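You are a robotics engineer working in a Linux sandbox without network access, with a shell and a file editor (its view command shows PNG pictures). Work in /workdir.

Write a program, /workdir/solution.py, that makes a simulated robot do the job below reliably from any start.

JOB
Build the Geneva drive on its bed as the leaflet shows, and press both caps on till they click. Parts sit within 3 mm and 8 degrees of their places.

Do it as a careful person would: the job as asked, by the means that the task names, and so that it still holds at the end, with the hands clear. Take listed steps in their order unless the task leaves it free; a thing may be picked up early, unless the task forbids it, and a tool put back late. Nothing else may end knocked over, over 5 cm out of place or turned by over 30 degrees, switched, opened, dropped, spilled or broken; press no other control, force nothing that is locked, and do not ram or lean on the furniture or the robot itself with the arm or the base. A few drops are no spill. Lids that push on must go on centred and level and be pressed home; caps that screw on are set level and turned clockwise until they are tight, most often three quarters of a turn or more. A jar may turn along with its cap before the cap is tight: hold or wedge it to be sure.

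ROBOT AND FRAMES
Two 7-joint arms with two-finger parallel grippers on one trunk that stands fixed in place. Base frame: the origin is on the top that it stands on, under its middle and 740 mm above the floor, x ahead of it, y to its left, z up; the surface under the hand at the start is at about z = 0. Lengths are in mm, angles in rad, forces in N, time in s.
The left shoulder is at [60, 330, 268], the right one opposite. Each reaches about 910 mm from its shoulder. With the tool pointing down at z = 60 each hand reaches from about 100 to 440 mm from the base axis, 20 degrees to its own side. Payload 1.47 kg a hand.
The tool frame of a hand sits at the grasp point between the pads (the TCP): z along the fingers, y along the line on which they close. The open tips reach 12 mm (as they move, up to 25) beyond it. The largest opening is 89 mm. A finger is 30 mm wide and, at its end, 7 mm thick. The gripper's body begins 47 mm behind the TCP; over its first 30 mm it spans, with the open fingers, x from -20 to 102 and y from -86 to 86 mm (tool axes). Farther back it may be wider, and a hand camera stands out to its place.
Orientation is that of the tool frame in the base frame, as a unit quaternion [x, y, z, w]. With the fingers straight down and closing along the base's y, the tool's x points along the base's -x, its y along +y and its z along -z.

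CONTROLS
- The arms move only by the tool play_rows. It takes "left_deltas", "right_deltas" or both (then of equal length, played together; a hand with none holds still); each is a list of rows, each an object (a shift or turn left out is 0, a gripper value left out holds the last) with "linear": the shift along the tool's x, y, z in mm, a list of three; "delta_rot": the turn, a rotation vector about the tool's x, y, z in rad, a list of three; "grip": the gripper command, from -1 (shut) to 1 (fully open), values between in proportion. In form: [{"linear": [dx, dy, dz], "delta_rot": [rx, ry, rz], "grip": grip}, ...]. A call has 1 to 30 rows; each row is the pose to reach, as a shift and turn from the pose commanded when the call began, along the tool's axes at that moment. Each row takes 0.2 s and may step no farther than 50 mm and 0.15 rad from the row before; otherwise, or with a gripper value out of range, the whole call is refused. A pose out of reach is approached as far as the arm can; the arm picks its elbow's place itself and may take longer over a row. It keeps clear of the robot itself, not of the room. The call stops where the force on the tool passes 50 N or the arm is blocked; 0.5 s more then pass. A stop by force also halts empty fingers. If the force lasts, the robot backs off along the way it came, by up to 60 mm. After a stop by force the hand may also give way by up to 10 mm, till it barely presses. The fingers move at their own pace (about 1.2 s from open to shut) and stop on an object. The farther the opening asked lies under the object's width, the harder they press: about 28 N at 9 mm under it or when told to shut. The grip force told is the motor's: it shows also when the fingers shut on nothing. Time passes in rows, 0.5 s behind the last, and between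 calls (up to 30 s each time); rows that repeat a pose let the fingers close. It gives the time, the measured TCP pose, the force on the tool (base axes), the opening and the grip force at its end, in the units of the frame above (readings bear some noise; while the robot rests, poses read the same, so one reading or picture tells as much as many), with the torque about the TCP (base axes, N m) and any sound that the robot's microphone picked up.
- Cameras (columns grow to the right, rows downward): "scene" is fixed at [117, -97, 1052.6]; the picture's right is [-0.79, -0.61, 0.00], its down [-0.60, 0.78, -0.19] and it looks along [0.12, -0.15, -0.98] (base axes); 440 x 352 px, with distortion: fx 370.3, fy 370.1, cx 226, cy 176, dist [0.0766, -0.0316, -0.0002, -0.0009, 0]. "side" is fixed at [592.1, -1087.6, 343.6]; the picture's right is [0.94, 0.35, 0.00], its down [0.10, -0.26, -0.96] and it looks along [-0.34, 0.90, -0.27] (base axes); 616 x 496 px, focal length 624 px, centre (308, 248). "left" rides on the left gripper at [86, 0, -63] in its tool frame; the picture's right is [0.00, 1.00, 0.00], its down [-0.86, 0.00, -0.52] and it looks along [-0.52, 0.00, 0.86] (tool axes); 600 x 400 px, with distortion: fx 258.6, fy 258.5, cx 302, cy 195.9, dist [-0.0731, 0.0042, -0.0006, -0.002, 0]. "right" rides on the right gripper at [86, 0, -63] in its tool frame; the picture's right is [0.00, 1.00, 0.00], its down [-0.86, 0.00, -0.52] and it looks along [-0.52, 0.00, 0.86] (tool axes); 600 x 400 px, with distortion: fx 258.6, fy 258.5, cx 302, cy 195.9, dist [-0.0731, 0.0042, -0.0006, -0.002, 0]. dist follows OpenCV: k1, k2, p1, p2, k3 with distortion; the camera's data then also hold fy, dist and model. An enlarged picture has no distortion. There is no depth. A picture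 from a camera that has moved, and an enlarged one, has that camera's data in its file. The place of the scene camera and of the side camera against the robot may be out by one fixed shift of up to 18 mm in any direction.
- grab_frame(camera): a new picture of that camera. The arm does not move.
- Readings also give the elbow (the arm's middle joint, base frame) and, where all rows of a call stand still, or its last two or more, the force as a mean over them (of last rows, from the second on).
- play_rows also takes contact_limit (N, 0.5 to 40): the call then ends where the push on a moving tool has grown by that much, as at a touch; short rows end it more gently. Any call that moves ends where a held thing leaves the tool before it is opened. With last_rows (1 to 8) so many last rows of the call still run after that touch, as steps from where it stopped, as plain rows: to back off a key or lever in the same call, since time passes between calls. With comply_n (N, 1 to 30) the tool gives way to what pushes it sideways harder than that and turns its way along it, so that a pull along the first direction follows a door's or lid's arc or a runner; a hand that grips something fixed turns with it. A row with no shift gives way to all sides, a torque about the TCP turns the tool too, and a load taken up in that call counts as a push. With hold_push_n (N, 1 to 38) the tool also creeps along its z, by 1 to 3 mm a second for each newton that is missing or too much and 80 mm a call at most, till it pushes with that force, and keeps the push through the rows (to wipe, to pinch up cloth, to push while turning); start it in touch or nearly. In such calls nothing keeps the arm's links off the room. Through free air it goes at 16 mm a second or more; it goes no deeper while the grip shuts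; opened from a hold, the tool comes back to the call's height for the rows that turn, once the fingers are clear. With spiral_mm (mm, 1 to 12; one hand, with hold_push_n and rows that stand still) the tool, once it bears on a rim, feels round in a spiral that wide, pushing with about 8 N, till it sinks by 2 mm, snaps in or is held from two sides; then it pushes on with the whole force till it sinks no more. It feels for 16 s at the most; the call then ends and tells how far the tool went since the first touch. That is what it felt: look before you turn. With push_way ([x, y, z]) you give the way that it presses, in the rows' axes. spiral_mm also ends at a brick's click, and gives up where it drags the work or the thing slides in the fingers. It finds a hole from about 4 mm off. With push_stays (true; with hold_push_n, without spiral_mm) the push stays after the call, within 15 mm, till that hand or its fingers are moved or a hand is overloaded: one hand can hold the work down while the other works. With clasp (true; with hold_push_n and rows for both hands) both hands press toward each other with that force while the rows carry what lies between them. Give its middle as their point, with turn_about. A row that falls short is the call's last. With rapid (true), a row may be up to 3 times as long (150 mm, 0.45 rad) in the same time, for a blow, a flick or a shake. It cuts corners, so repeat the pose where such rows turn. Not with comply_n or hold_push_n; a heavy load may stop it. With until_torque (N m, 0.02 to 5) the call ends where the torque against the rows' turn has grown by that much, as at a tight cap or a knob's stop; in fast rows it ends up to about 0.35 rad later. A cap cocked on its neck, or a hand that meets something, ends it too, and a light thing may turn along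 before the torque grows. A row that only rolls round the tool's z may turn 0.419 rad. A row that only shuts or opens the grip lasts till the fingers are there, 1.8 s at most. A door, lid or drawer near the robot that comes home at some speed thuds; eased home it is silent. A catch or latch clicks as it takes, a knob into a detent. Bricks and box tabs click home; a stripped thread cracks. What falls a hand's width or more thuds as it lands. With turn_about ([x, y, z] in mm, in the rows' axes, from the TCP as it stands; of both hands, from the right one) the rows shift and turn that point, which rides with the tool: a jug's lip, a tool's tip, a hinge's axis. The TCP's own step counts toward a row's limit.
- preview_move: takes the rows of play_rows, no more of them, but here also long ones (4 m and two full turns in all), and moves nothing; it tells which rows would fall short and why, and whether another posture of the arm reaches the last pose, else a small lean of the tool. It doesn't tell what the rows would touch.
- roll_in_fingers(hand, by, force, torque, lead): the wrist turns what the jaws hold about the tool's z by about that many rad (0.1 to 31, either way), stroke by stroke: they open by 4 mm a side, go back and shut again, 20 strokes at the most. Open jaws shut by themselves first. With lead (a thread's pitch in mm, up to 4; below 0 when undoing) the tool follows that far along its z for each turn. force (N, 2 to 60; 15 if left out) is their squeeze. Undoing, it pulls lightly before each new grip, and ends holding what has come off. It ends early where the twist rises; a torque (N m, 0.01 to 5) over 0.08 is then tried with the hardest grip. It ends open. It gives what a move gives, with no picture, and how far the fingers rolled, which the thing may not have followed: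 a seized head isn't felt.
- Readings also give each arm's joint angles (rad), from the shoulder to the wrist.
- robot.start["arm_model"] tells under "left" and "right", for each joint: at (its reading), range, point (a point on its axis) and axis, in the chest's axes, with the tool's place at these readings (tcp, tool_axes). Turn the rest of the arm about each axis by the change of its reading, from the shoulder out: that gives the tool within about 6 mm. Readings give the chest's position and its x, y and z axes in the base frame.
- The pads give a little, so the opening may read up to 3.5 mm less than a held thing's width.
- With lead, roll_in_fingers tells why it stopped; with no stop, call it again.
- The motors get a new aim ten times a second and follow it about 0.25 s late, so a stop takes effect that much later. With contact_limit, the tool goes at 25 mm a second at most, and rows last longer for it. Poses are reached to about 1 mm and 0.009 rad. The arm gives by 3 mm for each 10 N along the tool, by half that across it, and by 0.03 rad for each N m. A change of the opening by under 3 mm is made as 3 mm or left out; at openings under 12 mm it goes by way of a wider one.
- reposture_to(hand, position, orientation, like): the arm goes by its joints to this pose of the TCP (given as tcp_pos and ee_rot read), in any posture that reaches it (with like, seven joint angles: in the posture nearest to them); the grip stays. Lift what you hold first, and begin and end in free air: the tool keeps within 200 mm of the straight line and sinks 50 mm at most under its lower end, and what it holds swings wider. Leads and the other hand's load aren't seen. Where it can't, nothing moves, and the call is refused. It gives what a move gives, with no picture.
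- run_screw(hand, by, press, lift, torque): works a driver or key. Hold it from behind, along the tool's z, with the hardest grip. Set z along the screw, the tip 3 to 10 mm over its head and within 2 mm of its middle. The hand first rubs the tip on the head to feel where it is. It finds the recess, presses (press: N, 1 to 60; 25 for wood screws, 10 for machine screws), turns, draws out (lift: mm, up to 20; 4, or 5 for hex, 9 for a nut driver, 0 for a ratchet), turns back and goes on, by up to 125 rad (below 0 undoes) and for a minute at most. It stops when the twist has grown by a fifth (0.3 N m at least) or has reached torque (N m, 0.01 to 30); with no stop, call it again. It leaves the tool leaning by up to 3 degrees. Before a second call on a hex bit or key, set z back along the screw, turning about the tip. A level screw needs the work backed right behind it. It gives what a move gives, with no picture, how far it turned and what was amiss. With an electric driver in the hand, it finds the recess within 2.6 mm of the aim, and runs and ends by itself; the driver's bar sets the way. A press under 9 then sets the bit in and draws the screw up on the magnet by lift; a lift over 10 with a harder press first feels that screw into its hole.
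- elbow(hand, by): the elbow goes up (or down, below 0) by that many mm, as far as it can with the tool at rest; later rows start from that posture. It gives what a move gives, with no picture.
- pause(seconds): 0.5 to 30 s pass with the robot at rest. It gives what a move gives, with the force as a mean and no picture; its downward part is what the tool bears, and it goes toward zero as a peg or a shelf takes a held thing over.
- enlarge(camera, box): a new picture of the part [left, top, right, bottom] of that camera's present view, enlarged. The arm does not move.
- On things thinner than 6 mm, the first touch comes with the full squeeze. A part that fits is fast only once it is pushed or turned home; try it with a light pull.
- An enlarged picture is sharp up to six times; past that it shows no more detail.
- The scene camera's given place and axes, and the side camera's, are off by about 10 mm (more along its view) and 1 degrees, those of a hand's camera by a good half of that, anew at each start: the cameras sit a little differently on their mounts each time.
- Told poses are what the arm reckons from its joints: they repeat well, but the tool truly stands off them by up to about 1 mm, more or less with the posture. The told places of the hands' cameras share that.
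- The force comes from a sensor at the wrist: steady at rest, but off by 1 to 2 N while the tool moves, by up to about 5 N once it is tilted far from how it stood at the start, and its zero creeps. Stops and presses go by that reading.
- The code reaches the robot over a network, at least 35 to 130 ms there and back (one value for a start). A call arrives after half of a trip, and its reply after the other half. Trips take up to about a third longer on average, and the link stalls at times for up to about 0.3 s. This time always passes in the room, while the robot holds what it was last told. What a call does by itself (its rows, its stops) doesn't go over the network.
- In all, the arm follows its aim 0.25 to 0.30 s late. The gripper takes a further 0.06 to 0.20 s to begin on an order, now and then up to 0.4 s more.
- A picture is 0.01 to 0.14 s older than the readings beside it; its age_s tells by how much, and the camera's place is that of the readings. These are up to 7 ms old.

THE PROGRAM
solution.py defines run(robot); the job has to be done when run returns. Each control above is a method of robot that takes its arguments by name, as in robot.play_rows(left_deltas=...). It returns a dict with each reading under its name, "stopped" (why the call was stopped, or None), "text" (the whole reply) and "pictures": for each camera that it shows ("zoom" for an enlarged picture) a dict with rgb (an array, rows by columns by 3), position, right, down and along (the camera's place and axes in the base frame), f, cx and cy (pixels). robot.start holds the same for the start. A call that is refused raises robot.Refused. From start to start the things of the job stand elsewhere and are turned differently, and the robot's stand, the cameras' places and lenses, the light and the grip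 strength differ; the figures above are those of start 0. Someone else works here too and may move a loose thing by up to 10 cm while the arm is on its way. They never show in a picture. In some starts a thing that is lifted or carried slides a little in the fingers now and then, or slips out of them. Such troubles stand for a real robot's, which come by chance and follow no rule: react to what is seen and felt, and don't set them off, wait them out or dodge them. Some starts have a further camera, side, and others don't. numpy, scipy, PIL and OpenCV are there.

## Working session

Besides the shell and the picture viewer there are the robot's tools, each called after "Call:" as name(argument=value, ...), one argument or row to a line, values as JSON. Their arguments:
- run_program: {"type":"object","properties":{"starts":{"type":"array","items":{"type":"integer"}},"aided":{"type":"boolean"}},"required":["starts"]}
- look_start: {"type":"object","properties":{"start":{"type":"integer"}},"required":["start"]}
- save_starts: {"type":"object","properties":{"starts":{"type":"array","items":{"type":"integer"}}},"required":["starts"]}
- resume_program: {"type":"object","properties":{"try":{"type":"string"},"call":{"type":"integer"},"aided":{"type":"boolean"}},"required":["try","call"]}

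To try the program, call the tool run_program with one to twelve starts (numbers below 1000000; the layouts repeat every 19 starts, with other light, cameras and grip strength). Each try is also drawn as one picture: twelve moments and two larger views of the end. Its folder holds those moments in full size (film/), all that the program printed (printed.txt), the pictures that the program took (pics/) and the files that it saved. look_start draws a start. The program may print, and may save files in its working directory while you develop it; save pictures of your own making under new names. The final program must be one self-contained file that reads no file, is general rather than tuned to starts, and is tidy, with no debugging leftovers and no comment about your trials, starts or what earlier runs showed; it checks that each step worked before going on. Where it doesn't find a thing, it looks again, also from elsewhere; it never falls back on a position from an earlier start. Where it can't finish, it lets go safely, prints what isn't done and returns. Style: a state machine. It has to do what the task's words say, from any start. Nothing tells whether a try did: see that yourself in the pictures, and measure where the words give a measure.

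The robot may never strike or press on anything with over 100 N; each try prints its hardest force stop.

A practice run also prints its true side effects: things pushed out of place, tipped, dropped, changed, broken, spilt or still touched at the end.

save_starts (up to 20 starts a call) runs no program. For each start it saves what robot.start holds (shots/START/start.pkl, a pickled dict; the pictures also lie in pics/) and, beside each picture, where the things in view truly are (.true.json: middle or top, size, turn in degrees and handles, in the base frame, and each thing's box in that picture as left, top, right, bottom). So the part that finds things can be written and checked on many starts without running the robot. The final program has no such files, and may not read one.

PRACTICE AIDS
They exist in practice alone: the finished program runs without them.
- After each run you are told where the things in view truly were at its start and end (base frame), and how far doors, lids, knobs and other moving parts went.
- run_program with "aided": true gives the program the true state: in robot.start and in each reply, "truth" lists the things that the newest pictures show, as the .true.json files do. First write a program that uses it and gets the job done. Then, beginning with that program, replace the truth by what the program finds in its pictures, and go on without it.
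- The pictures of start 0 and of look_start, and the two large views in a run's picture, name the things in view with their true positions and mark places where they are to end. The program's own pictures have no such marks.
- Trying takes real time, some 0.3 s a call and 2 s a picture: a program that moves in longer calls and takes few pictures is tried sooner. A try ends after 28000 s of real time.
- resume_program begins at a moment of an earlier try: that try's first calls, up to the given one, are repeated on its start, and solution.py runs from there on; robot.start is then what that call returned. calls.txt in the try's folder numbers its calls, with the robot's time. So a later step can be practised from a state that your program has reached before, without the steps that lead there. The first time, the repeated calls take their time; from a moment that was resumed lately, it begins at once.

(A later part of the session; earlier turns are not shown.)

```bash
cd /workdir; cat src/60_build.py | head -250
```

```text
# ------------------------------------------------------------------ the job

MOST_STEPS = 500
MOST_TROUBLES = 24      # with any one part
LOOKOUTS = ((0.5, 600), (0, 330), (1.2, 330), (-0.7, 400), (1.9, 250))      # inward bearings and distances from a shoulder

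State = Enum("State", "SURVEY SEARCH RELOCATE EXAMINE CALIBRATE REGISTER CHOOSE APPROACH GRASP CARRY ALIGN INSERT "
                      "TRUE_UP RELEASE PRESS CHECK SET_DOWN INSPECT RECOVER FINISH")


class Builder:
    """The state machine; each state is the method of its name, and returns the next."""

    def __init__(self, robot):
        self.robot = robot
        self.arms = [Arm(robot, "right"), Arm(robot, "left")]
        self.scene, self.scene_aligned = Camera(robot, "scene"), False
        self.bench = Bench(self.arms)
        self.pilot = Pilot(self.bench)
        self.arm = self.part = self.plan = self.lookouts = None
        self.troubles = Counter()

    def run(self):
        state = State.SURVEY
        for _ in range(MOST_STEPS):
            if state is State.FINISH or self.troubles[self.part] > MOST_TROUBLES:
                break
            state = self.step(state)
        self.step(State.FINISH)
        missing = [part.kind.name for part in self.bench.parts if not part.fitted]
        print("Not fitted: " + ", ".join(missing) if missing else "The Geneva drive is built.")

    def step(self, state):
        try:
            return getattr(self, state.name.lower())()
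        except (Trouble, self.robot.Refused) as trouble:
            print(f"{state.name} ({self.part.kind.name if self.part else 'bed'}): {trouble}")
            self.troubles[self.part] += 1
            return State.RECOVER

    # ---- finding things

    def sought(self):
        """The things to look for: the bed until a camera has been trued by it, then the loose parts."""
        if not (self.bench.bed.known and any(arm.calibrated for arm in self.arms)):
            return [self.bench.bed]
        return [part for part in self.bench.parts if part.carrier is None]

    def found(self):
        """Whether enough is known to go on: everything at first, later the part that is due."""
        return self.bench.bed.known and all(thing.known for thing in ([self.part] if self.part else self.sought()))

    def scan(self, view, doubt, within=500):
        """Searches a wide picture; for a strayed part it takes up the best lead that is near enough to its last place."""
        part, lost = self.part, self.part and self.part.strayed
        take_stock(self.bench, view, [thing for thing in self.sought() if not (lost and thing is part)], doubt)
        if lost and not part.known:
            hints = [(norm((place - part.last_place)[:2]), strength, part.misses(place), place)
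                     for strength, place in leads(self.bench, view, part) if self.bench.within_bounds(place)]
            rated = [(min(away, 250) - 500 * strength + 150 * misses, place) for away, strength, misses, place in hints
                     if away < within and misses < 2 and strength > 0.48 - 0.2 * part.searches]
            if rated:
                part.put(frame(min(rated, key=itemgetter(0))[1] - part.shape.middle), doubt=doubt + 10)

    def survey(self):
        """Looks over the bench with the scene camera."""
        for arm in self.arms:
            self.pilot.stow(arm)
        self.scan(self.scene.panorama(), 4 if self.scene_aligned else 35)
        self.lookouts = product(sorted(self.arms, key=lambda arm: not arm.calibrated), LOOKOUTS)
        return State.CHOOSE if self.found() else State.SEARCH

    def look_out(self, bearing, distance):
        linkage = self.arm.linkage
        target = linkage.from_polar(np.r_[-bearing * np.sign(linkage.shoulder[1]), distance, np.zeros(5)])[:3, 3]
        return self.bench.within_bounds(target) and self.pilot.face(self.arm, target, 520)

    def search(self):
        """Looks for what is missing from one more place, with a hand's camera."""
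        for self.arm, lookout in self.lookouts:
            if self.look_out(*lookout):
                self.scan(self.arm.camera.panorama(2), 4 if self.arm.calibrated else 25)
                return State.CHOOSE if self.found() else State.SEARCH
        if self.part is None and self.bench.bed.known:
            return State.CHOOSE
        lost = self.part or self.bench.bed
        lost.missed_at, lost.searches = [], lost.searches + 1
        self.troubles[self.part] += 4
        raise Trouble("it is nowhere to be seen")

    def relocate(self):
        """Looks round the place where the part was last; from over its home it may have dropped into it."""
        arm, part = self.arm, self.part
        if part.known:
            part.forget()
        if part.last_place is None:
            return State.SURVEY
        home = apply(part.home, part.shape.middle)
        if norm((part.last_place - home)[:2]) < 10 and not part.misses(home):
            part.put(part.home)
            return State.CHOOSE
        for turn in (0, 1.6, -1.6):
            if self.pilot.face(arm, part.last_place * (1, 1, 0), 330, turn):
                self.scan(arm.camera.panorama(2), 2 if arm.calibrated else 25, 220)
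            if part.known:
                return State.CHOOSE
        return State.SURVEY

    def examine(self):
        """Finds out how a strayed part lies, looking from several sides."""
        arm, part, looks = self.arm, self.part, []
        place, reach = part.middle, 20 + part.doubt
        for turn in (0, 1.6, -1.6, 0.7, -0.7, 2.5, -2.5):
            if len(looks) < 3 and self.pilot.face(arm, place, 230, turn):
                view = arm.camera.close_up(place + (reach + part.shape.radius) * np.vstack([np.eye(3), -np.eye(3)]))
                looks.append((view, screens(self.bench, arm, part)))
        score, pose = find_pose(looks, part.kind, part.pose, reach) if looks else (0, None)
        if score < (0.55 if len(looks) > 1 else 0.7) - 0.04 * max(part.searches - 1, 0) or not self.bench.within_bounds(pose[:3, 3]):
            self.miss(2)
        part.put(pose)
        part.strayed = False
        return State.CHOOSE

    def calibrate(self):
        """Learns where the arm's camera truly sits, from several looks at the bed."""
        arm, bench, sightings = self.arm, self.bench, []
        bed, guess, reach = bench.bed, bench.bed.pose, 25 + bench.bed.doubt
        for manner in ((420, 0, 0), (230, -1.4, 0), (260, 0, 100), (260, 0, -100), (230, 1.4, 0)):
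            if self.pilot.face(arm, apply(guess, BED.middle), *manner):
                view = arm.camera.close_up(surroundings(BED, guess, reach - 10))
                score, pose = match(view, BED_KIND, guess, screens(bench, arm, bed), reach, 0.06, FREE)
                if score > 0.45:
                    sightings.append((view.pose @ inv(arm.camera.fix), inv(view.pose) @ pose))
                    guess, reach = flat(*pose[:2, 3], 0, yaw_of(pose)), 35
        while len(sightings) >= (3 if bed.doubt else 2):
            fix, place, misfits = fit_mount(sightings, bed)
            if misfits.max() < 2:
                arm.camera.fix, arm.calibrated = fix, True
                bed.put(place)
                return State.CHOOSE if self.part else State.REGISTER
            del sightings[misfits.argmax()]
        bed.missed_at.append(bed.middle)
        if bed.doubt:
            bed.forget()
        raise Trouble("the bed isn't seen well enough")

    def register(self):
        """Learns where the scene camera truly sits; takes the arm elsewhere if it hides the bed."""
        self.pilot.stow(self.arm)
        self.scene_aligned = align_scene(self.bench, self.scene) or any(
            self.look_out(*lookout) and align_scene(self.bench, self.scene) for lookout in LOOKOUTS)
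        self.lookouts = product([self.arm], LOOKOUTS)
        return State.SURVEY if self.scene_aligned else State.SEARCH

    # ---- taking a part

    def choose(self):
        """Takes up the next step of the leaflet, and plans the grasp for it."""
        bench = self.bench
        if not any(arm.calibrated for arm in self.arms):
            self.arm = bench.main_arm
            return State.CALIBRATE
        self.part = part = next((part for part in bench.parts if not part.fitted), None)
        if part is None:
            return State.INSPECT
        if not part.known:
            return State.SURVEY
        arms = sorted(self.arms, key=lambda arm: (not arm.calibrated, arm is not self.arm))
        if part.strayed:
            self.arm = arms[0]
            return State.EXAMINE
        self.plan = Planner(bench, part, arms).plan() or Planner(bench, part, arms, tight=True).plan()
        if self.plan is None:
            for arm in arms:
                arm.barred = []
            raise Trouble("there is no way to take it")
        self.arm = self.plan.arm
        return State.APPROACH if self.arm.calibrated else State.CALIBRATE

    def miss(self, weight=1):
        self.part.missed_at += [self.part.middle] * weight
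        self.part.forget()
        raise Trouble("it is not where it was")

    def approach(self):
        """Goes over the part and looks at it; plans anew if it isn't as was thought."""
        arm, part, bench = self.arm, self.part, self.bench
        self.pilot.go(arm, bench.way_up(part, self.plan.grasp)[-1], WIDEST)
        before, reach = part.pose, 14 + part.doubt
        view, others = arm.camera.close_up(surroundings(part.shape, before, reach + 6)), screens(bench, arm, part)
        rivals = [part] + [other for other in bench.parts if other.kind is not part.kind and part.may_be_mistaken and other.may_be_mistaken]
        fits = {rival: match(view, rival.kind, before, others, reach, np.pi if part.doubt else 0.12, part.slack) for rival in rivals}
        found = max(fits, key=lambda rival: fits[rival][0])
        score, pose = fits[found]
        if score < 0.45:
            self.miss()
        if found is not part:
            part.local, part.doubt = found.local, found.doubt
            found.put(pose)
            return State.CHOOSE
        part.put(nearest_twin(part.kind, pose, before), part.carrier)
        if part.kind is POINTER_KIND and not part.handled:
            bench.block.put(shifted(pose, (0, 0, -part.kind.rest)))
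        shift, turn = norm(part.middle - apply(before, part.shape.middle)), norm(rotvec(part.pose @ inv(before)))
        return State.GRASP if shift < 8 and turn < 0.12 else State.CHOOSE

    def grasp(self):
        arm, part, grip = self.arm, self.part, self.plan.grip
        way = self.bench.way_up(part, self.plan.grasp)
        arm.play(straight(arm.pose, way[-1]), self.plan.opening)
        self.pilot.descend(arm, way[-2::-1])
        if not locate(self.bench, arm, part, 6, slack=part.slack):
            self.miss()
        arm.move(frame((part.pose @ self.plan.grasp)[:3, 3], arm.pose[:3, :3]), 3)
        arm.grip(grip.width - 10)
        if not arm.holds(grip.width):
            raise Trouble(f"the jaws closed to {arm.opening:.0f} mm")
        threaded, arm.clicked = part.threaded, False
        part.put(part.pose, arm)
        part.handled, part.missed_at, part.searches = True, [], 0
        part.local[1, 3] -= apply(part.local, grip.middle)[1]
        if threaded:
            return State.INSERT
        if not arm.play(self.bench.way_up(part, inv(part.local), low=True)[1:]) and arm.reply["stopped"]:
            raise Trouble(arm.reply["stopped"])
        return State.CARRY if self.plan.final else State.SET_DOWN

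    # ---- fitting it

    def tool_for(self, pose, rise=0.0):
        """Where the tool has to be for the held part to stand that far above a pose."""
        return shifted(pose, (0, 0, rise)) @ inv(self.part.local)

    def goal(self):
        """The part's home, turned the way that is nearest to the plan."""
        return nearest_twin(self.part.kind, self.part.home, self.plan.goal)

    def feel_held(self):
        if not self.arm.holds(self.plan.grip.width):
            raise Trouble("it is not in the hand")

    def sight_held(self):
        """Looks how the part lies in the fingers."""
        self.feel_held()
        locate(self.bench, self.arm, self.part, 7, slack=IN_HAND)

    def sight_base(self, turn):
        """Looks at the bed and at what the part goes onto; that may have turned by up to turn."""
```

```bash
cd /workdir; cat src/60_build.py | tail -n +251
```

```text
        arm, bench, base = self.arm, self.bench, self.part.base
        if not (locate(bench, arm, bench.bed, 8) or locate(bench, arm, bench.bed, 110, 0.8)):
            raise Trouble("the bed is not where it was")
        if base is not bench.bed:
            locate(bench, arm, base, 2, turn, ON_POST)

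    def carry(self):
        above = self.tool_for(self.goal(), self.bench.cruise + 10 - self.part.home[2, 3])
        self.pilot.skim(self.arm, above)
        self.pilot.rise(self.arm)
        self.feel_held()
        if not self.pilot.travel(self.arm, above):
            self.troubles[self.part] += 1
            return State.SET_DOWN
        self.sight_held()
        self.sight_base(0.5)
        return State.ALIGN

    def align(self):
        """Brings the part down to just above its place, and looks again from there."""
        arm, part = self.arm, self.part
        high = self.tool_for(self.goal(), self.bench.cruise - part.home[2, 3])
        if self.bench.room(arm).gap(self.tool_for(self.goal()), self.plan.grip.width) < -2:
            return State.SET_DOWN
        arm.move(high, 20)
        self.pilot.descend(arm, straight(high, self.tool_for(self.goal(), part.depth + 8), 15))
        self.sight_held()
        self.sight_base(0)
        return State.INSERT

    def slide(self, to, step, limit):
        """Lowers the held part toward a height, giving way sideways, till it meets that much resistance."""
        arm, part = self.arm, self.part
        way = part.height - to
        if not part.kind.period:    # a ring drops the last bit by itself, so the fingertips keep off what is under it
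            way = min(way, arm.fingertips - part.home[2, 3] - 3)
        if way > 1:
            arm.lift(-way, step=step, comply_n=1, contact_limit=limit)
        self.feel_held()

    def stir(self):
        """Moves a part that has caught on a chamfer's end round in small, sinking circles; tells whether it came free."""
        arm, caught = self.arm, self.part.height
        steps = [(1.2 * np.cos(turn), 1.2 * np.sin(turn), -0.5 - 0.2 * turn) for turn in np.arange(1, 13) * TAU / 6]
        arm.play([shifted(arm.pose, step) for step in [*steps, (0, 0, -3.2)]], contact_limit=15)
        return self.part.height < caught - 1

    def enter(self):
        """Finds the way in: straight down, then from places round about."""
        arm, part = self.arm, self.part
        ahead, inside = pointing_down(yaw_of(arm.pose)), max(part.depth - 8, 6.5)
        for x, y in ((0, 0), (0, 0), (2, 0), (-2, 0), (0, 2), (0, -2), (4, 0), (-4, 0)):
            arm.move(shifted(self.tool_for(self.goal(), part.depth + 3), ahead @ (x, y, 0)), 3, contact_limit=5)
            self.slide(part.depth - 11, 1, 8)
            if inside <= part.height < part.depth - 1 and self.stir():
                self.slide(part.depth - 11, 1, 12)
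            if part.height < inside:
                return
            arm.lift(part.depth + 6 - part.height, step=4)
            self.sight_held()
            if part.pose[2, 2] < np.cos(0.15):
                raise Trouble("it has tipped in the fingers")
            self.sight_base(0.2)
        raise Trouble("it doesn't go on")

    def wiggle(self):
        """Turns the part to and fro under a light push."""
        arm, part, axes = self.arm, self.part, self.part.pose[:3, :3]
        for way, turn in product((1, -1), (0.02, 0.04, 0.06, 0.08)):
            if part.height > 2:
                arm.bear_down([self.tool_for(frame(part.pose[:3, 3], axes) @ flat(yaw=way * turn))] * 3, 4)

    def insert(self):
        part = self.part
        if not part.threaded:
            self.enter()
        if part.height > 14:
            self.slide(13, 5, 12)
        self.slide(-3, 1, 5)
        enough = 2 if part.kind.period else max(7, part.depth / 4)
        if part.height > enough and part.kind.period:
            self.wiggle()
        if part.height > enough or part.kind is CAP_KIND:
            self.sight_held()
        if part.height > enough:
            raise Trouble(f"it stops {part.height:.1f} mm short")
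        return State.TRUE_UP if part.kind is HANDLE_KIND and abs(part.askew) > 0.05 else State.RELEASE

    def true_up(self):
        """Turns the crank back by its handle, going past the mark by the play of the hexagon."""
        part = self.part
        start, turn = part.pose, -part.askew
        yaws = np.r_[np.arange(0, abs(turn) + 0.05, 0.025), abs(turn)] * np.sign(turn)
        self.arm.play([self.tool_for(start @ flat(yaw=yaw)) for yaw in yaws], contact_limit=10)
        part.base.local = part.base.seat @ flat(yaw=part.askew)
        return State.RELEASE

    def release(self):
        arm, part = self.arm, self.part
        pose = shifted(self.goal(), (0, 0, part.height if part.kind is CAP_KIND else 0))
        arm.grip(self.plan.opening)
        part.put(pose, part.base)
        arm.lift(self.bench.cruise - pose[2, 3], step=15, opening=self.plan.opening)
        return State.PRESS if part.kind is CAP_KIND else State.CHECK

    def press(self):
        """Pushes on a cap with the shut fingertips, ever harder, till it clicks."""
        arm, part = self.arm, self.part
        tool = pressing_pose(self.bench.room(arm, without=[part]), apply(part.pose, (0, 0, 15)), yaw_of(arm.pose))
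        if tool is None:
            raise Trouble("there is no way to press it")
        arm.grip(0)
        arm.move(shifted(tool, (0, 0, 20)), 15)
        arm.move(shifted(tool, (0, 0, 6)), 7, contact_limit=5)
        arm.move(shifted(tool, (0, 0, -6)), 2, contact_limit=3)
        for push in (10, 20, 30, 38, 38):
            if not arm.clicked:
                arm.bear_down([arm.pose] * 8, push)
        arm.lift(35, step=15)
        if not arm.clicked:
            raise Trouble("it hasn't clicked")
        part.local, part.fitted = part.seat, True
        return State.CHOOSE

    def verify(self):
        """Looks whether the part sits in its place."""
        part = self.part
        part.fitted = False
        if not locate(self.bench, self.arm, part, 3, 0.3 * (part.kind is HANDLE_KIND), SLIDING):
            part.forget()
            raise Trouble("it is not seen in its place")
        if not part.threaded or part.height > 4 or part.kind is HANDLE_KIND and abs(part.askew) > 0.1:
            raise Trouble(f"it sits {part.height:.1f} mm high and {np.degrees(part.askew):.0f} degrees off")
        part.local, part.fitted = part.seat @ flat(yaw=yaw_of(part.local)), True

    def check(self):
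        self.arm.grip(WIDEST)
        self.sight_base(0.5)
        self.verify()
        return State.INSPECT if self.part.kind is POINTER_KIND else State.CHOOSE

    def inspect(self):
        """Looks at the parts that lie on top from another place, before the caps go on and after."""
        if self.pilot.face(self.arm, self.bench.bed.middle, 230) and locate(self.bench, self.arm, self.bench.bed, 8):
            for self.part in self.bench.parts[5:8]:
                self.verify()
        return State.FINISH if all(part.fitted for part in self.bench.parts) else State.CHOOSE

    # ---- when something is amiss

    def lay_down(self):
        """Lowers the held part till it touches, lets go of it and draws back."""
        arm, part = self.arm, self.part
        arm.lift(-min(part.shape.lowest(part.pose) + 4, arm.fingertips - 1.5), step=1.5, contact_limit=2.5)
        arm.grip(self.plan.opening)
        part.forget()
        arm.move(arm.pose @ flat(z=-35), 10)
        arm.lift(self.bench.cruise + 25 - arm.pose[2, 3], step=20)

    def set_down(self):
        """Takes the held part to a bare patch of the bench."""
        arm, part, bench, grasp = self.arm, self.part, self.bench, inv(self.part.local)
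        stance = stance_for(part, self.plan.goal[:3, :3], grasp, self.plan.opening)
        goals = [place @ stance for place in bench.free_places(part)]
        end = best_goal(bench.room(arm), part.pose, goals, grasp, self.plan.opening, bench.cruise)
        if end is None:
            raise Trouble("there is no place to set it down")
        above = self.tool_for(end[1], LOW)
        if not self.pilot.route(arm, above):
            self.pilot.rise(arm)
        self.pilot.go(arm, above)
        self.sight_held()
        self.pilot.descend(arm, straight(arm.pose, self.tool_for(end[1], 7), 15))
        self.lay_down()
        self.troubles[part] += 1
        return State.RELOCATE

    def recover(self):
        """Gets the hand clear after a step that failed, and goes back as far as need be."""
        arm, part = self.arm, self.part
        if part is None or arm.stowed and not self.bench.held:
            return State.SURVEY
        arm.wait(1.5)
        if self.bench.held and arm.holds(self.plan.grip.width):
            self.pilot.rise(arm, plumb=True)
            return State.CARRY if self.plan.final and self.troubles[part] % 3 else State.SET_DOWN
        if self.bench.held:
            part.forget()
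        if self.plan and arm.opening < self.plan.opening - 3:
            arm.grip(self.plan.opening)
        self.pilot.rise(arm)
        return State.CHOOSE if part.known and part.threaded else State.RELOCATE

    def finish(self):
        """Puts down what is still in the hand, and folds both arms away."""
        if self.bench.held:
            self.step(State.SET_DOWN)
        if self.bench.held:
            self.lay_down()
        for arm in self.arms:
            if not arm.stowed:
                self.pilot.rise(arm)
                self.pilot.stow(arm)


def run(robot):
    Builder(robot).run()
```

```bash
cd /workdir; cat src/26_find.py; cat src/17_kinds.py; cat dev/lv.py; cat dev/ld.py
```

```text
class Chart:
    """A picture laid flat on the bench, telling where the bench's wood is covered by something else."""

    CELL, CORNER, SIZE = 2.0, np.array([-250.0, -850.0]), (700, 800)
    GRAIN = np.array([0.14, 0.22, 0.38])    # how much the wood's own tint varies

    def __init__(self, view, blockers):
        self.view = view
        tone = cv2.GaussianBlur(np.log(view.rgb.astype(np.float32) + 6), (0, 0), 1.2)
        tint = np.dstack([tone[..., 0] - tone[..., 1], tone[..., 1] - tone[..., 2], tone.mean(2)])
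        self.seen = (view.rgb.max(2) > 0).astype(np.uint8)
        for ball in blockers[(blockers[:, :3] - view.eye) @ view.pose[:3, 2] > blockers[:, 3]]:
            cv2.circle(self.seen, tuple(view.project(ball[:3]).astype(int).tolist()), int(ball[3] * view.scale(ball[:3])), 0, -1)
        warm = (tint[..., 0] > 0.2) & (tint[..., 1] > 0.2)
        wood = warm & (norm(tint[..., :2] - np.median(tint[warm, :2], axis=0), axis=2) < 0.15) if warm.any() else warm
        self.wood = wood
        small = cv2.resize(np.dstack([tint, np.ones_like(wood)]) * wood[..., None], None, fx=0.125, fy=0.125, interpolation=cv2.INTER_AREA)
        small = cv2.GaussianBlur(small, (0, 0), 5) + 0.02 * small.mean((0, 1)) + 1e-9
        self.tint = tint - cv2.resize(small[..., :3] / small[..., 3:], tint.shape[1::-1])
        self.odd = np.clip(norm(self.tint / self.GRAIN, axis=2) - 0.7, 0, 1).astype(np.float32)
        self.hues = {"any": self.odd, "black": self.odd * (self.tint[..., :2].sum(2) < -0.1),
                     "yellow": self.odd * (self.tint[..., 1] - self.tint[..., 0] > 0.2)}

    def likeness(self, tint):
        """Where the picture has a tint rather than that of the wood or the bed."""
        own, *grounds = (norm((self.tint - other) / self.GRAIN, axis=2) for other in (tint, WOOD, SHADE, GREEN))
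        return np.float32(own < np.min(grounds, axis=0).clip(0, 3))

    def flatten(self, image, z):
        """The image over the chart's cells, at a height."""
        cells = np.array([(0, 0), (1, 0), (0, 1), (1, 1)], np.float32) * self.view.size.min() / 8 + self.view.size / 2
        places = (self.view.on_plane(cells, z)[:, :2] - self.CORNER) / self.CELL
        warp = cv2.getPerspectiveTransform(cells.astype(np.float32), places.astype(np.float32))
        image = cv2.GaussianBlur(image.astype(np.float32), (0, 0), 0.8)
        ahead = (np.dstack([self.cells(), np.full(self.SIZE[::-1], z)]) - self.view.eye) @ self.view.pose[:3, 2] > 0
        return cv2.warpPerspective(image, warp, self.SIZE) * ahead

    def cells(self):
        return np.dstack(np.meshgrid(*map(np.arange, self.SIZE))) * self.CELL + self.CORNER

    def cover(self, shape, pose):
        """Takes what a thing covers out of the search."""
        if ((apply(pose, shape.corners) - self.view.eye) @ self.view.pose[:3, 2]).max() < 1:
            return
        outline = cv2.convexHull(self.view.project(apply(pose, shape.corners)).clip(-1e4, 1e4).astype(np.int32))
        cv2.fillConvexPoly(self.seen, outline, 0)
        cv2.polylines(self.seen, [outline], True, 0, 7)

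    def cover_beyond(self):
        """Takes what lies beyond the bench's edge out of the search."""
        wood = cv2.findNonZero(cv2.erode(np.uint8(self.wood), np.ones((9, 9))))
        if wood is not None:
            self.seen &= cv2.fillConvexPoly(np.zeros_like(self.seen), cv2.convexHull(wood), 1)

    def spots(self, kind, marked, count):
        """Where the marked pixels make a patch of a part's size, as (strength, place), best first."""
        (inner, outer), z = kind.spot, kind.rest + 0.8 * kind.shape.middle[2]
        seen, odd = self.flatten(self.seen, z), self.flatten(marked * self.seen, z)
        reach = int(outer / self.CELL) + 5
        distance = np.hypot(*np.mgrid[-reach:reach + 1, -reach:reach + 1]) * self.CELL
        disc, ring = (distance <= inner) * 1.0, ((distance > outer + 2) & (distance <= outer + 10)) * 1.0
        stand = cv2.filter2D(odd, -1, disc / disc.sum()) - 1.5 * cv2.filter2D(odd + 0.3 * (1 - seen), -1, ring / ring.sum())
        for _ in range(count):
            _, best, _, at = cv2.minMaxLoc(stand)
            if best < 0.08:
                return
            yield best, np.r_[np.array(at) * self.CELL + self.CORNER, z]
            cv2.circle(stand, at, reach, 0, -1)

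    def sample(self, image, points, outside=0.0):
        pixels = self.view.project(points)
        u, v = np.moveaxis(np.clip(pixels, 0, self.view.size - 1).astype(int), -1, 0)
        return np.where(self.view.shows(pixels) & (self.seen[v, u] > 0), image[v, u], outside)

    def is_bare(self, shape, pose):
        """Whether the picture shows plain wood where a thing is thought to be."""
        return self.sample(self.odd, apply(pose, shape.cloud), outside=1.0).mean() < 0.25

    def leaflet(self):
        """The best fit of a board of paper that stands on the wood, as (score, pose of its lower edge)."""
        paper = cv2.GaussianBlur(np.where((self.tint[..., 0] < -0.15) & (self.tint[..., 2] > -0.1), 1.0, self.odd - 1), (0, 0), 3)
        face = apply(LEAFLET_LEAN, [(x, y, 0) for x in np.linspace(-198, 198, 7) for y in (12, 100, 200, 290)])
        beside = np.vstack([apply(LEAFLET_LEAN, [(x, y, 0) for x in (-226, 226) for y in (10, 50, 90, 130)]),
                            [(x, -16, 0) for x in np.linspace(-190, 190, 8)]])
        places, yaws = self.cells()[::10, ::10].reshape(-1, 2), np.arange(0, TAU, 0.1)
        places = places[self.sample(paper, np.c_[places, np.zeros(len(places))], -1) > -0.9]
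        for _ in range(2):
            scores = [self.sample(paper, apply(flat(yaw=yaw), face) + np.c_[places, 0 * places[:, 0]][:, None]).mean(1)
                      - self.sample(paper, apply(flat(yaw=yaw), beside) + np.c_[places, 0 * places[:, 0]][:, None]).mean(1)
                      for yaw in yaws]
            k, n = np.unravel_index(np.argmax(scores), np.shape(scores))
            best = scores[k][n], flat(*places[n], 0, yaws[k])
            places, yaws = places[n] + np.mgrid[-20:21:4, -20:21:4].reshape(2, -1).T, yaws[k] + np.arange(-0.1, 0.11, 0.02)
        return best

    def outline_match(self, kind, pose):
        """How well a part's outline agrees with what stands out from the wood, 1 at best."""
        mask = np.zeros(self.seen.shape, np.uint8)
        for prism in kind.shape.prisms:
            rings = [self.view.project(apply(pose, np.c_[prism.outline, np.full(len(prism.outline), z)])) for z in (prism.z0, prism.z1)]
            for polygon in rings + list(np.stack(rings + [np.roll(ring, 1, 0) for ring in rings[::-1]], 1)):
                cv2.fillPoly(mask, [np.round(polygon * 4).clip(-1e5, 1e5).astype(np.int32)], 1, shift=2)
        away = cv2.distanceTransform(1 - mask, cv2.DIST_L2, 3) / self.view.scale(pose[:3, 3])
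        inside, around, odd = mask > 0, (away > 2.5) & (away < 8), self.hues[kind.hue]
        return (odd * self.seen)[inside].sum() / max(inside.sum(), 1) - odd[around].sum() / max(around.sum(), 1)

    def candidates(self, kind):
        """Likely poses of a kind of part, as (score, pose), best first."""
        found = []
        for _, place in self.spots(kind, self.hues[kind.hue], 4 if kind.period else 10):
            poses = [flat(*place[:2], kind.rest, yaw) @ flat(*-kind.shape.middle[:2]) for yaw in kind.turns(0.07)]
            edges, pose = sweep(self.view, kind.shape, poses, min(3 + kind.spot[1] - kind.spot[0], 25))[0]
            found.append(((2 * edges + self.outline_match(kind, pose)) / 3, pose))
        return sorted(found, key=lambda item: -item[0])


@dataclass(frozen=True)
class Grip:
    """Where the jaws may close on a part, in its own frame."""

    width: float
    low: float
    high: float
    yaws: tuple = tuple(np.arange(24) * TAU / 24)
    x: float = 0.0

    @property
    def middle(self):
        return np.array([self.x, 0, (self.low + self.high) / 2])


def pinch(low, high, x=0.0):
    """A grip on a part's lower and upper faces."""
    return Grip(high - low, low, high, (0, np.pi), x)


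@dataclass(frozen=True, eq=False)
class Kind:
    """A kind of part: how it looks from above, where it belongs on the bed, and how it is held."""

    name: str
    shape: Shape
    spot: tuple             # radii of a patch that it covers and of one that covers it
    period: float = 0.0     # the least turn that leaves it looking the same; 0 if it is round
    grips: tuple = ()
    tint: tuple = ()        # its redness, yellowness and brightness against the bench's wood
    hue: str = "any"        # narrows the search for it in a wide picture
    sides: tuple = ()       # the ways, in its own frame, that may point down when it has fallen over
    pinches: tuple = ()     # further grips for when it has
    reversible: bool = False
    steady: float = 0.6     # from how steep a lean it falls back on its foot
    rest: float = 0.0       # the height of its foot before it is fitted

    def turns(self, step):
        return np.arange(0, self.period, step) if self.period else np.zeros(1)

    @property
    def turned_over(self):
        return frame(2 * self.shape.middle, spin((np.pi, 0, 0)))

    @property
    def flips(self):
        """Its frame as it is and, if either end may be up, turned over."""
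        return [np.eye(4), self.turned_over][:1 + self.reversible]


WOOD, SHADE, GREEN = (0, 0, 0), (0.03, 0.05, -0.4), (-0.45, -0.27, -0.32)
COPPER, PALE, BLACK = (0.24, 0.14, -0.4), (-0.28, -0.39, 0.55), (-0.12, -0.2, -1.1)
GOLD, YELLOW, RED = (0.03, 0.59, -0.1), (-0.08, 0.7, 0.2), (0.8, -0.15, -0.46)
FOOT, RIM, TOP = (0, 0, -1), (1, 0, 0), (0, 0, 1)

BED_KIND = Kind("bed", BED, (60, 122), TAU)
STAR_KIND = Kind("star wheel", STAR, (32, 61), TAU / 6, (Grip(28, 8, 24),), GOLD)
CRANK_KIND = Kind("crank wheel", CRANK, (38, 46), TAU, (Grip(24, 19, 33),), PALE)
DIAL_KIND = Kind("dial", DIAL, (24, 27), TAU / 6, (Grip(50, 0, 10),), PALE, "any", (RIM, TOP), (pinch(0, 10),), steady=1.1)
HANDLE_KIND = Kind("handle", HANDLE, (15, 34), TAU, (Grip(32, 0, 10, (0, np.pi)), Grip(14, 16, 38, x=-32)), RED,
                   sides=((-0.19, 0.98, 0.11), (-0.19, -0.98, 0.11), (0.57, 0, 0.82)), pinches=(pinch(0, 10), pinch(0, 40, -32)))
POINTER_KIND = Kind("pointer", POINTER, (12, 30), TAU,     # in the first grip its blade doesn't hide its stem from the camera
                    (Grip(12, 33, 51, (0,)), Grip(12, 33, 51, (np.pi,)), Grip(12, 18, 46, (TAU / 4, -TAU / 4))),
                    YELLOW, "yellow", ((0, 1, 0), (0, -1, 0), (-46, 0, -37), RIM, TOP), (pinch(46, 51, -25), pinch(0, 51)),
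                    steady=0.02, rest=8)
TALL_KIND = Kind("tall collar", TALL_COLLAR, (12, 17), 0, (Grip(26, 1, 17),), COPPER, "any", (RIM,), (pinch(0, 17),), reversible=True)
SHORT_KIND = Kind("short collar", SHORT_COLLAR, (12, 15), 0, (Grip(26, 0, 8),), COPPER, "any", (RIM,), (pinch(0, 8),), reversible=True)
CAP_KIND = Kind("cap", CAP, (9, 13), 0, (Grip(20, 1, 13),), BLACK, "black", (RIM, TOP), (pinch(0, 15),))
ROLLER_KIND = Kind("roller", ROLLER, (5, 8), 0, (Grip(12, 1, 10),), BLACK, "black", (RIM,), (pinch(0, 10),), reversible=True)
BLOCK_KIND = Kind("pointer block", BLOCK, (25, 52), TAU)
LEAFLET_KIND = Kind("leaflet", LEAFLET, (0, 0), TAU)
LOOKALIKES = {CAP_KIND, TALL_KIND, SHORT_KIND, ROLLER_KIND}
SEARCH_ORDER = ({BED_KIND}, {STAR_KIND}, {CRANK_KIND}, {DIAL_KIND}, {HANDLE_KIND}, {POINTER_KIND}, LOOKALIKES)
from ld import *
ims=[]
for a in sys.argv[1:]:
    r,s,n=a.split(':'); f=f'runs/{r}_start{s}/wide{n}.pkl'; d=pickle.load(open(f,'rb')); B,arms=restore(f,d); p=B.parts[d['part']]; p.last_place=d['last']; v=vw(d); t=true_of(B,p,d['truth'])
    c=chart_of(B,v); lk=(c.likeness(p.kind.tint)*c.seen).astype(np.uint8); im=np.ascontiguousarray(v.rgb[:,:,::-1])
    cv2.drawContours(im,cv2.findContours(lk,cv2.RETR_LIST,cv2.CHAIN_APPROX_NONE)[0],-1,(255,0,255),1)
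    cv2.circle(im,tuple(v.project(t).astype(int).tolist()),40,(0,255,0),2)
    for st,q in leads(B,v,p):
        u=tuple(v.project(q).astype(int).tolist()); cv2.circle(im,u,28,(255,255,0),2); cv2.putText(im,f'{st:.2f}',(u[0]+28,u[1]),0,1,(255,255,0),2)
    ims.append(im)
cv2.imwrite('v/m.jpg',mont(ims,2,750,520))
# leads regression on wideNNN.pkl
from pl import *
import glob,re,sol
from multiprocessing import Pool
def restore(f,d):
    s=int(re.search(r'start(\d+)',f).group(1))%19
    r=FR(pickle.load(open(f'shots/{s}/start.pkl','rb'))); arms=[Arm(r,h) for h in('right','left')]; B=Bench(arms)
    for t,(pose,doubt,fitted,handled,strayed,missed) in zip((B.bed,B.block,B.leaflet,*B.parts),d['state']['things']):
        if pose is not None: t.put(pose,doubt=doubt)
        t.fitted,t.handled,t.strayed,t.missed_at=fitted,handled,strayed,missed
    for a,(p,j,o) in zip(arms,d['state']['arms']): a.pose,a.joints,a.opening=p,j,o
    return B,arms
def vw(d): return View(cv2.imdecode(d['raw'],1)[:,:,::-1],d['cam'],d['f'],d['centre'])
def true_of(B,p,T):
    c=[np.array(t['centre'],float) for t in T if t['name']==NM[p.kind.name]]
    c=[x for x in c if all(norm(x-o.middle)>9 for o in B.parts if o.known and o is not p and o.kind is p.kind)]
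    return c[0] if c else None
def one(f):
    d=pickle.load(open(f,'rb')); B,arms=restore(f,d); p=B.parts[d['part']]; p.last_place=d['last']; v=vw(d); t=true_of(B,p,d['truth'] or [])
    if t is None or not -5<t[2]<80: return None
    L=leads(B,v,p); vis=bool(v.shows(v.project(t),10)) and bool(chart_of(B,v).sample(np.ones(v.rgb.shape[:2]),t))
    ray=lambda q:norm((v.on_plane(v.project(t),q[2])[0]-q)[:2])
    return f,p.kind.name,v.eye[2]>900,vis,norm((t-d['last'])[:2]),t,[(s,ray(q)<p.shape.radius*0.6+12,norm((q-d['last'])[:2]),q) for s,q in L]
if __name__=='__main__':
    fs=[]
    for run in sorted(glob.glob('runs/'+sys.argv[1])):
        seen=Counter()
        for f in sorted(glob.glob(run+'/wide*.pkl')):
            d=pickle.load(open(f,'rb')); key=(d['part'],tuple(d['last'].round()),tuple((d['cam'][:3,3]/30).round()))
            seen[key]+=1
            if seen[key]==1: fs.append(f)
    R=[r for r in Pool(2).map(one,fs) if r]; pickle.dump(R,open('/tmp/leads.pkl','wb'))
    print(len(R),'pictures; visible',sum(r[3] for r in R))
    F=np.array([max([s for s,ok,_,_ in r[6] if not ok],default=0) for r in R]); print('best false pct',np.percentile(F,[50,75,90,97,100]))
    T=np.array([max([s for s,ok,_,_ in r[6] if ok],default=0) for r in R if r[3]]); print('true pct',np.percentile(T,[0,3,10,25,50]))
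    for f,k,sc,vis,away,t,L in R:
        tr=max([s for s,ok,_,_ in L if ok],default=0); bad=[(s,q) for s,ok,_,q in L if not ok and s>max(tr,0.3)-0.02]
        if vis and (bad or tr<0.45) or [1 for s,q in bad if s>0.55]: print(f[5:-4].replace('_start',':').replace('/wide',':'),k,'S' if sc else 'H',int(vis),t.round(),f'{tr:.2f}|',' '.join(f'{s:.2f}{q[:2].astype(int)}' for s,q in bad[:3]))
```

```bash
cd /workdir; sed -n 430,470p runs/049_start305/log.txt | cut -c1-220; sed -n 512,545p runs/049_start305/log.txt | cut -c1-220
```

```text
 649.9 #477    play r 6 [ 24.1   7.2 -34.6]  p [ 361.3 -308.8  152.7] F [-0.1 -0.6 -0.2] T [8. 0. 1.] o 88.7    
 651.2 #478    repo r 0   p [ 361.  -309.   152.3] F [-0.2 -0.4  0.1] T [ 6. -2.  1.] o 88.7    
 653.3 #481    play r 7 [-16.3 -17.9  -0.8]  p [ 343.6 -292.4  153.5] F [ 0.1 -0.7 -0.1] T [11.  3.  2.] o 88.7    
 655.3 #482    play r 7 [ -0.8 -23.6   0.4]  p [ 325.3 -277.7  152.9] F [ 0.1 -0.6 -0.1] T [9. 1. 0.] o 88.7    
 657.9 #485    play r 9 [-22.2   0.8  -0. ]  p [ 327.7 -299.5  153. ] F [-0.2 -0.6 -0.1] T [ 9. -1.  1.] o 88.7    
 660.3 #486    play r 9 [-12.7  21.8  -0.1]  p [ 330.1 -324.8  153. ] F [ 0.2 -0.5 -0.2] T [7. 4. 0.] o 88.7    
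 662.5 #487    play r 8 [ 9.8 16.6 -0. ]  p [ 328.8 -344.1  152.9] F [ 0.2 -0.5 -0.2] T [6. 4. 2.] o 88.7    
 662.5 #488   POSE80 short collar 0.32 at [ 325.6 -316.9   42.7] tilt 90 true [([332.0, -274.0, 19.0], 0)] 7.9s
 662.5 #488 !! Trouble it is not where it was
 662.5 #488 RECOVER short collar 
 672.5 #489    paus r 0  {'seconds': 1.5} p [ 328.8 -344.1  153. ] F [ 0.1 -0.6 -0.3] T [5. 2. 2.] o 88.7    
 672.5 #489 RELOCATE short collar 
 674.9 #491    play r 8 [-15.3 -43.4 -66.3]  p [ 371.6 -327.1  219.5] F [-0.1 -0.7 -0.4] T [10.  0.  1.] o 88.7    
 676.9 #492    play r 7 [ 15.7 -43.4  -0.3]  p [ 412.2 -304.7  219.9] F [-0.1 -0.8 -0.1] T [12.  0.  1.] o 88.7    
 676.9 #496   stock81 
 676.9 #496   LEADS81 short collar last [ 328. -311.] 0.32[ 324. -277.] 0.50[ 328. -311.] true [([332.0, -274.0, 19.0], 0)]
 680.0 #498    play r 7 [-40.5 -48.6   0. ]  p [ 367.9 -259.7  219.2] F [ 0.2 -0.4 -0.1] T [6. 4. 1.] o 88.7    
 682.0 #499    play r 7 [ -6.  -58.5  -0.8]  p [ 319.1 -226.7  220.4] F [ 0.1 -0.7 -0.1] T [11.  2.  1.] o 88.7    
 682.0 #503   stock82 
 682.0 #503   LEADS82 short collar last [ 328. -311.] 0.43[ 578. -336.] 0.33[ 337. -279.] 0.21[ 599. -467.] 0.15[ 559. -375.] 0.11[ 616. -492.] 0.09[ 629. -319.] 0.50[ 328. -311.] true [([332.0, -274.0, 19.0], 0)]
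 685.6 #505    play r 9 [-56.5   9.5  -0.1]  p [ 335.  -281.8  220.3] F [ 0.  -0.8  0.1] T [11.  2.  1.] o 88.7    
 688.0 #506    play r 9 [-33.8  54.9  -0.5]  p [ 337.9 -346.2  220.2] F [ 0.1 -0.6  0. ] T [9. 5. 1.] o 88.7    
 690.2 #507    play r 8 [22.  45.   0.9]  p [ 331.5 -396.2  220. ] F [ 0.  -0.6 -0.1] T [8. 2. 0.] o 88.7    
 690.2 #511   stock83 
 690.2 #511   LEADS83 short collar last [ 328. -311.] 0.44[490.  96.] 0.38[486. 176.] 0.22[484. 208.] 0.21[ 336. -317.] 0.16[338. -33.] 0.16[484. 130.] 0.81[490.  96.] 0.69[486. 176.] 0.41[484. 208.] 0.28[484. 130.] 0.26
 690.2 #511 SURVEY short collar 
 694.2 #513    play r 11 [ 122.9   10.8 -303.8]  p [ 325.7 -519.7  524.2] F [ 0.  -0.8  0. ] T [11.  3.  1.] o 88.7    
 697.2 #514    play r 11 [248.  273.7   0.6]  p [  60.4 -775.7  522.9] F [ 0.3 -0.4 -0.1] T [8. 5. 0.] o 88.7 q [-1.1  0.2 -0.6  1.   0.1  2. ]   
 698.6 #515    repo r 0   p [  60.  -775.6  522.7] F [ 0.  -0.6 -0.1] T [10.  2.  1.] o 88.7    
 699.5 #516    repo r 0   p [  60.2 -776.7  523.8] F [ 0.  -0.7 -0.1] T [11.  2.  1.] o 88.7    
 699.5 #525   stock84 
 699.5 #525   LEADS84 short collar last [ 328. -311.] 0.37[514. 208.] 0.28[ 331. -280.] 0.25[ 590. -351.] 0.23[ 640. -486.] 0.19[456. 108.] 0.19[534. -60.] 0.67[514. 208.] 0.35[456. 108.] 0.34[534. -60.] 0.25[438.  68.] 
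 699.5 #525 SEARCH short collar 
 705.2 #527    play r 11 [-203.9 -368.3    0.6]  p [ 427.7 -573.4  522.8] F [ 0.  -0.7 -0.1] T [11.  3.  1.] o 88.7    
 708.8 #528    play r 11 [-236.9 -391.1   -2.5]  p [ 445.8 -116.7  524.7] F [ 0.1 -0.8  0. ] T [12.  4.  2.] o 88.7 q [-0.1  0.2  0.8  1.  -0.1  2. ]   
 711.3 #529    repo r 0   p [ 446.  -116.6  524.6] F [ 0.1 -0.5  0. ] T [8. 3. 1.] o 88.7    
 714.9 #530    play r 11 [ -45.9 -328.1  142.9]  p [246.4 147.4 383. ] F [-0.1 -0.9  0.1] T [13.  2.  0.] o 88.7    
 716.1 #531    repo r 0   p [246.7 147.3 383.3] F [ 0.  -1.  -0.3] T [14.  2.  1.] o 88.7    
 716.1 #535   stock85 
 716.1 #535   LEADS85 short collar last [ 328. -311.] 0.34[ 580. -350.] 0.26[ 596. -350.] 0.24[ 608. -491.] 0.23[ 579. -324.] 0.13[ 652. -350.] 0.13[ 634. -471.] 0.50[ 328. -311.] true [([332.0, -274.0, 19.0], 0)]
 716.1 #535 SEARCH short collar 
 780.4 #587 !! Trouble it is nowhere to be seen
 780.4 #587 RECOVER short collar 
 783.7 #588    paus l 0  {'seconds': 1.5} p [-101.9 -142.   492.7] F [-0.2 -0.1 -0.5] T [ 5. -4. -3.] o 88.7 q [ 1.4  0.4  0.8  0.8 -0.3  2. ]   
 783.7 #588 RELOCATE short collar 
 783.7 #588 CHOOSE short collar 
 783.7 #588 EXAMINE short collar 
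 786.7 #590    play l 10 [-184.6 -344.2  -30.9]  p [284.6 -78.8 523.5] F [-0.1  0.4 -0.6] T [-5.  0. -2.] o 88.7    
 788.0 #591    repo l 0   p [284.4 -78.9 523.6] F [-0.3  0.  -0.6] T [ 2. -5. -3.] o 88.7    
 791.3 #592    play l 10 [-197.4 -366.5    0.9]  p [511.7 269.4 522.7] F [ 0.2 -0.2 -0.2] T [ 5.  4. -3.] o 88.7    
 792.6 #593    repo l 0   p [511.6 269.2 523. ] F [-0.2  0.1 -0.2] T [ 0. -2. -3.] o 88.7    
 795.0 #594    play l 9 [-156.9 -340.5    0.9]  p [400.4 626.8 523.1] F [-0.6  0.  -0.5] T [ 2. -9. -2.] o 88.7    
 797.0 #595    repo l 0   p [400.7 627.  523.1] F [-0.2  0.1 -0.1] T [ 1. -3. -3.] o 88.7    
 799.4 #596    play l 9 [-157.1 -336.8   -1. ]  p [ 59.4 775.8 523.7] F [-0.5 -0.1 -0.3] T [ 3. -6. -1.] o 88.7    
 800.6 #597    repo l 0   p [ 58.9 775.7 524.1] F [-0.1 -0.1 -0.1] T [ 2. -2. -2.] o 88.7    
 801.4 #598    repo l 0   p [ 60.2 777.1 523.5] F [-0.1  0.1 -0.4] T [-2. -2. -2.] o 88.7    
 803.9 #600    play r 9 [-176.  -264.     0.7]  p [ 324.6 -600.1  523.2] F [-0.1 -0.8  0.1] T [13. -1.  1.] o 88.7    
 806.4 #601    play r 9 [-183.3 -229.2    0.5]  p [ 360.  -309.6  522.7] F [-0.1 -1.   0. ] T [15.  0.  0.] o 88.7    
 808.8 #602    play r 9 [ -0.3  -3.6 369.6]  p [ 360.9 -306.4  153.4] F [-0.1 -1.1 -0.5] T [16.  0.  1.] o 88.7 q [-0.7 -0.7  0.8  2.7  0.5  1. ]   
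 810.1 #603    elbo r 0  {'by': 200} p [ 360.9 -306.4  153.3] F [-0.3 -0.9  0.1] T [14. -3.  1.] o 88.7   {'right hand out of reach, approached as far as the arm can': 'row 1'} 
 811.2 #604    repo r 0   p [ 360.8 -306.2  153.9] F [ 0.  -0.7 -0.1] T [11.  2.  2.] o 88.7    
 813.4 #607    play r 7 [-16.4 -16.4   0. ]  p [ 343.1 -291.6  153.4] F [ 0.  -1.  -0.2] T [16.  2.  1.] o 88.7    
 815.4 #608    play r 7 [ -1.2 -22.7   0.3]  p [ 325.3 -277.7  153.3] F [ 0.  -0.8 -0.2] T [11.  2.  1.] o 88.7    
 818.0 #611    play r 9 [-22.2   0.8   0. ]  p [ 328.1 -300.1  152.7] F [ 0.1 -1.  -0.2] T [15.  4.  0.] o 88.7    
 820.4 #612    play r 9 [-12.8  21.   -0.7]  p [ 330.1 -324.1  153.4] F [-0.2 -0.8 -0.2] T [11. -1.  2.] o 88.7    
 822.6 #613    play r 8 [10.2 17.2  0.4]  p [ 328.7 -344.3  153.4] F [ 0.1 -0.6  0. ] T [8. 4. 0.] o 88.7    
 822.6 #614   POSE93 short collar 0.40 at [ 325.9 -315.8   57.2] tilt 89 true [([332.0, -274.0, 19.0], 0)] 9.4s
 822.6 #614 !! Trouble it is not where it was
 822.6 #614 RECOVER short collar 
 834.1 #615    paus r 0  {'seconds': 1.5} p [ 328.7 -344.2  153.4] F [-0.  -0.7 -0.1] T [10.  4.  0.] o 88.7    
 834.1 #615 RELOCATE short collar 
 836.4 #617    play r 8 [-15.  -43.3 -66.1]  p [ 371.2 -327.4  219.6] F [ 0.  -0.9  0.1] T [13.  1.  1.] o 88.7    
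 838.4 #618    play r 7 [ 16.  -43.8  -0. ]  p [ 412.5 -305.4  219.6] F [ 0.  -0.9  0. ] T [13.  0.  1.] o 88.7    
 838.4 #622   stock94 
 838.4 #622   LEADS94 short collar last [ 328. -311.] 0.32[ 327. -267.] 0.50[ 328. -311.] true [([332.0, -274.0, 19.0], 0)]
```

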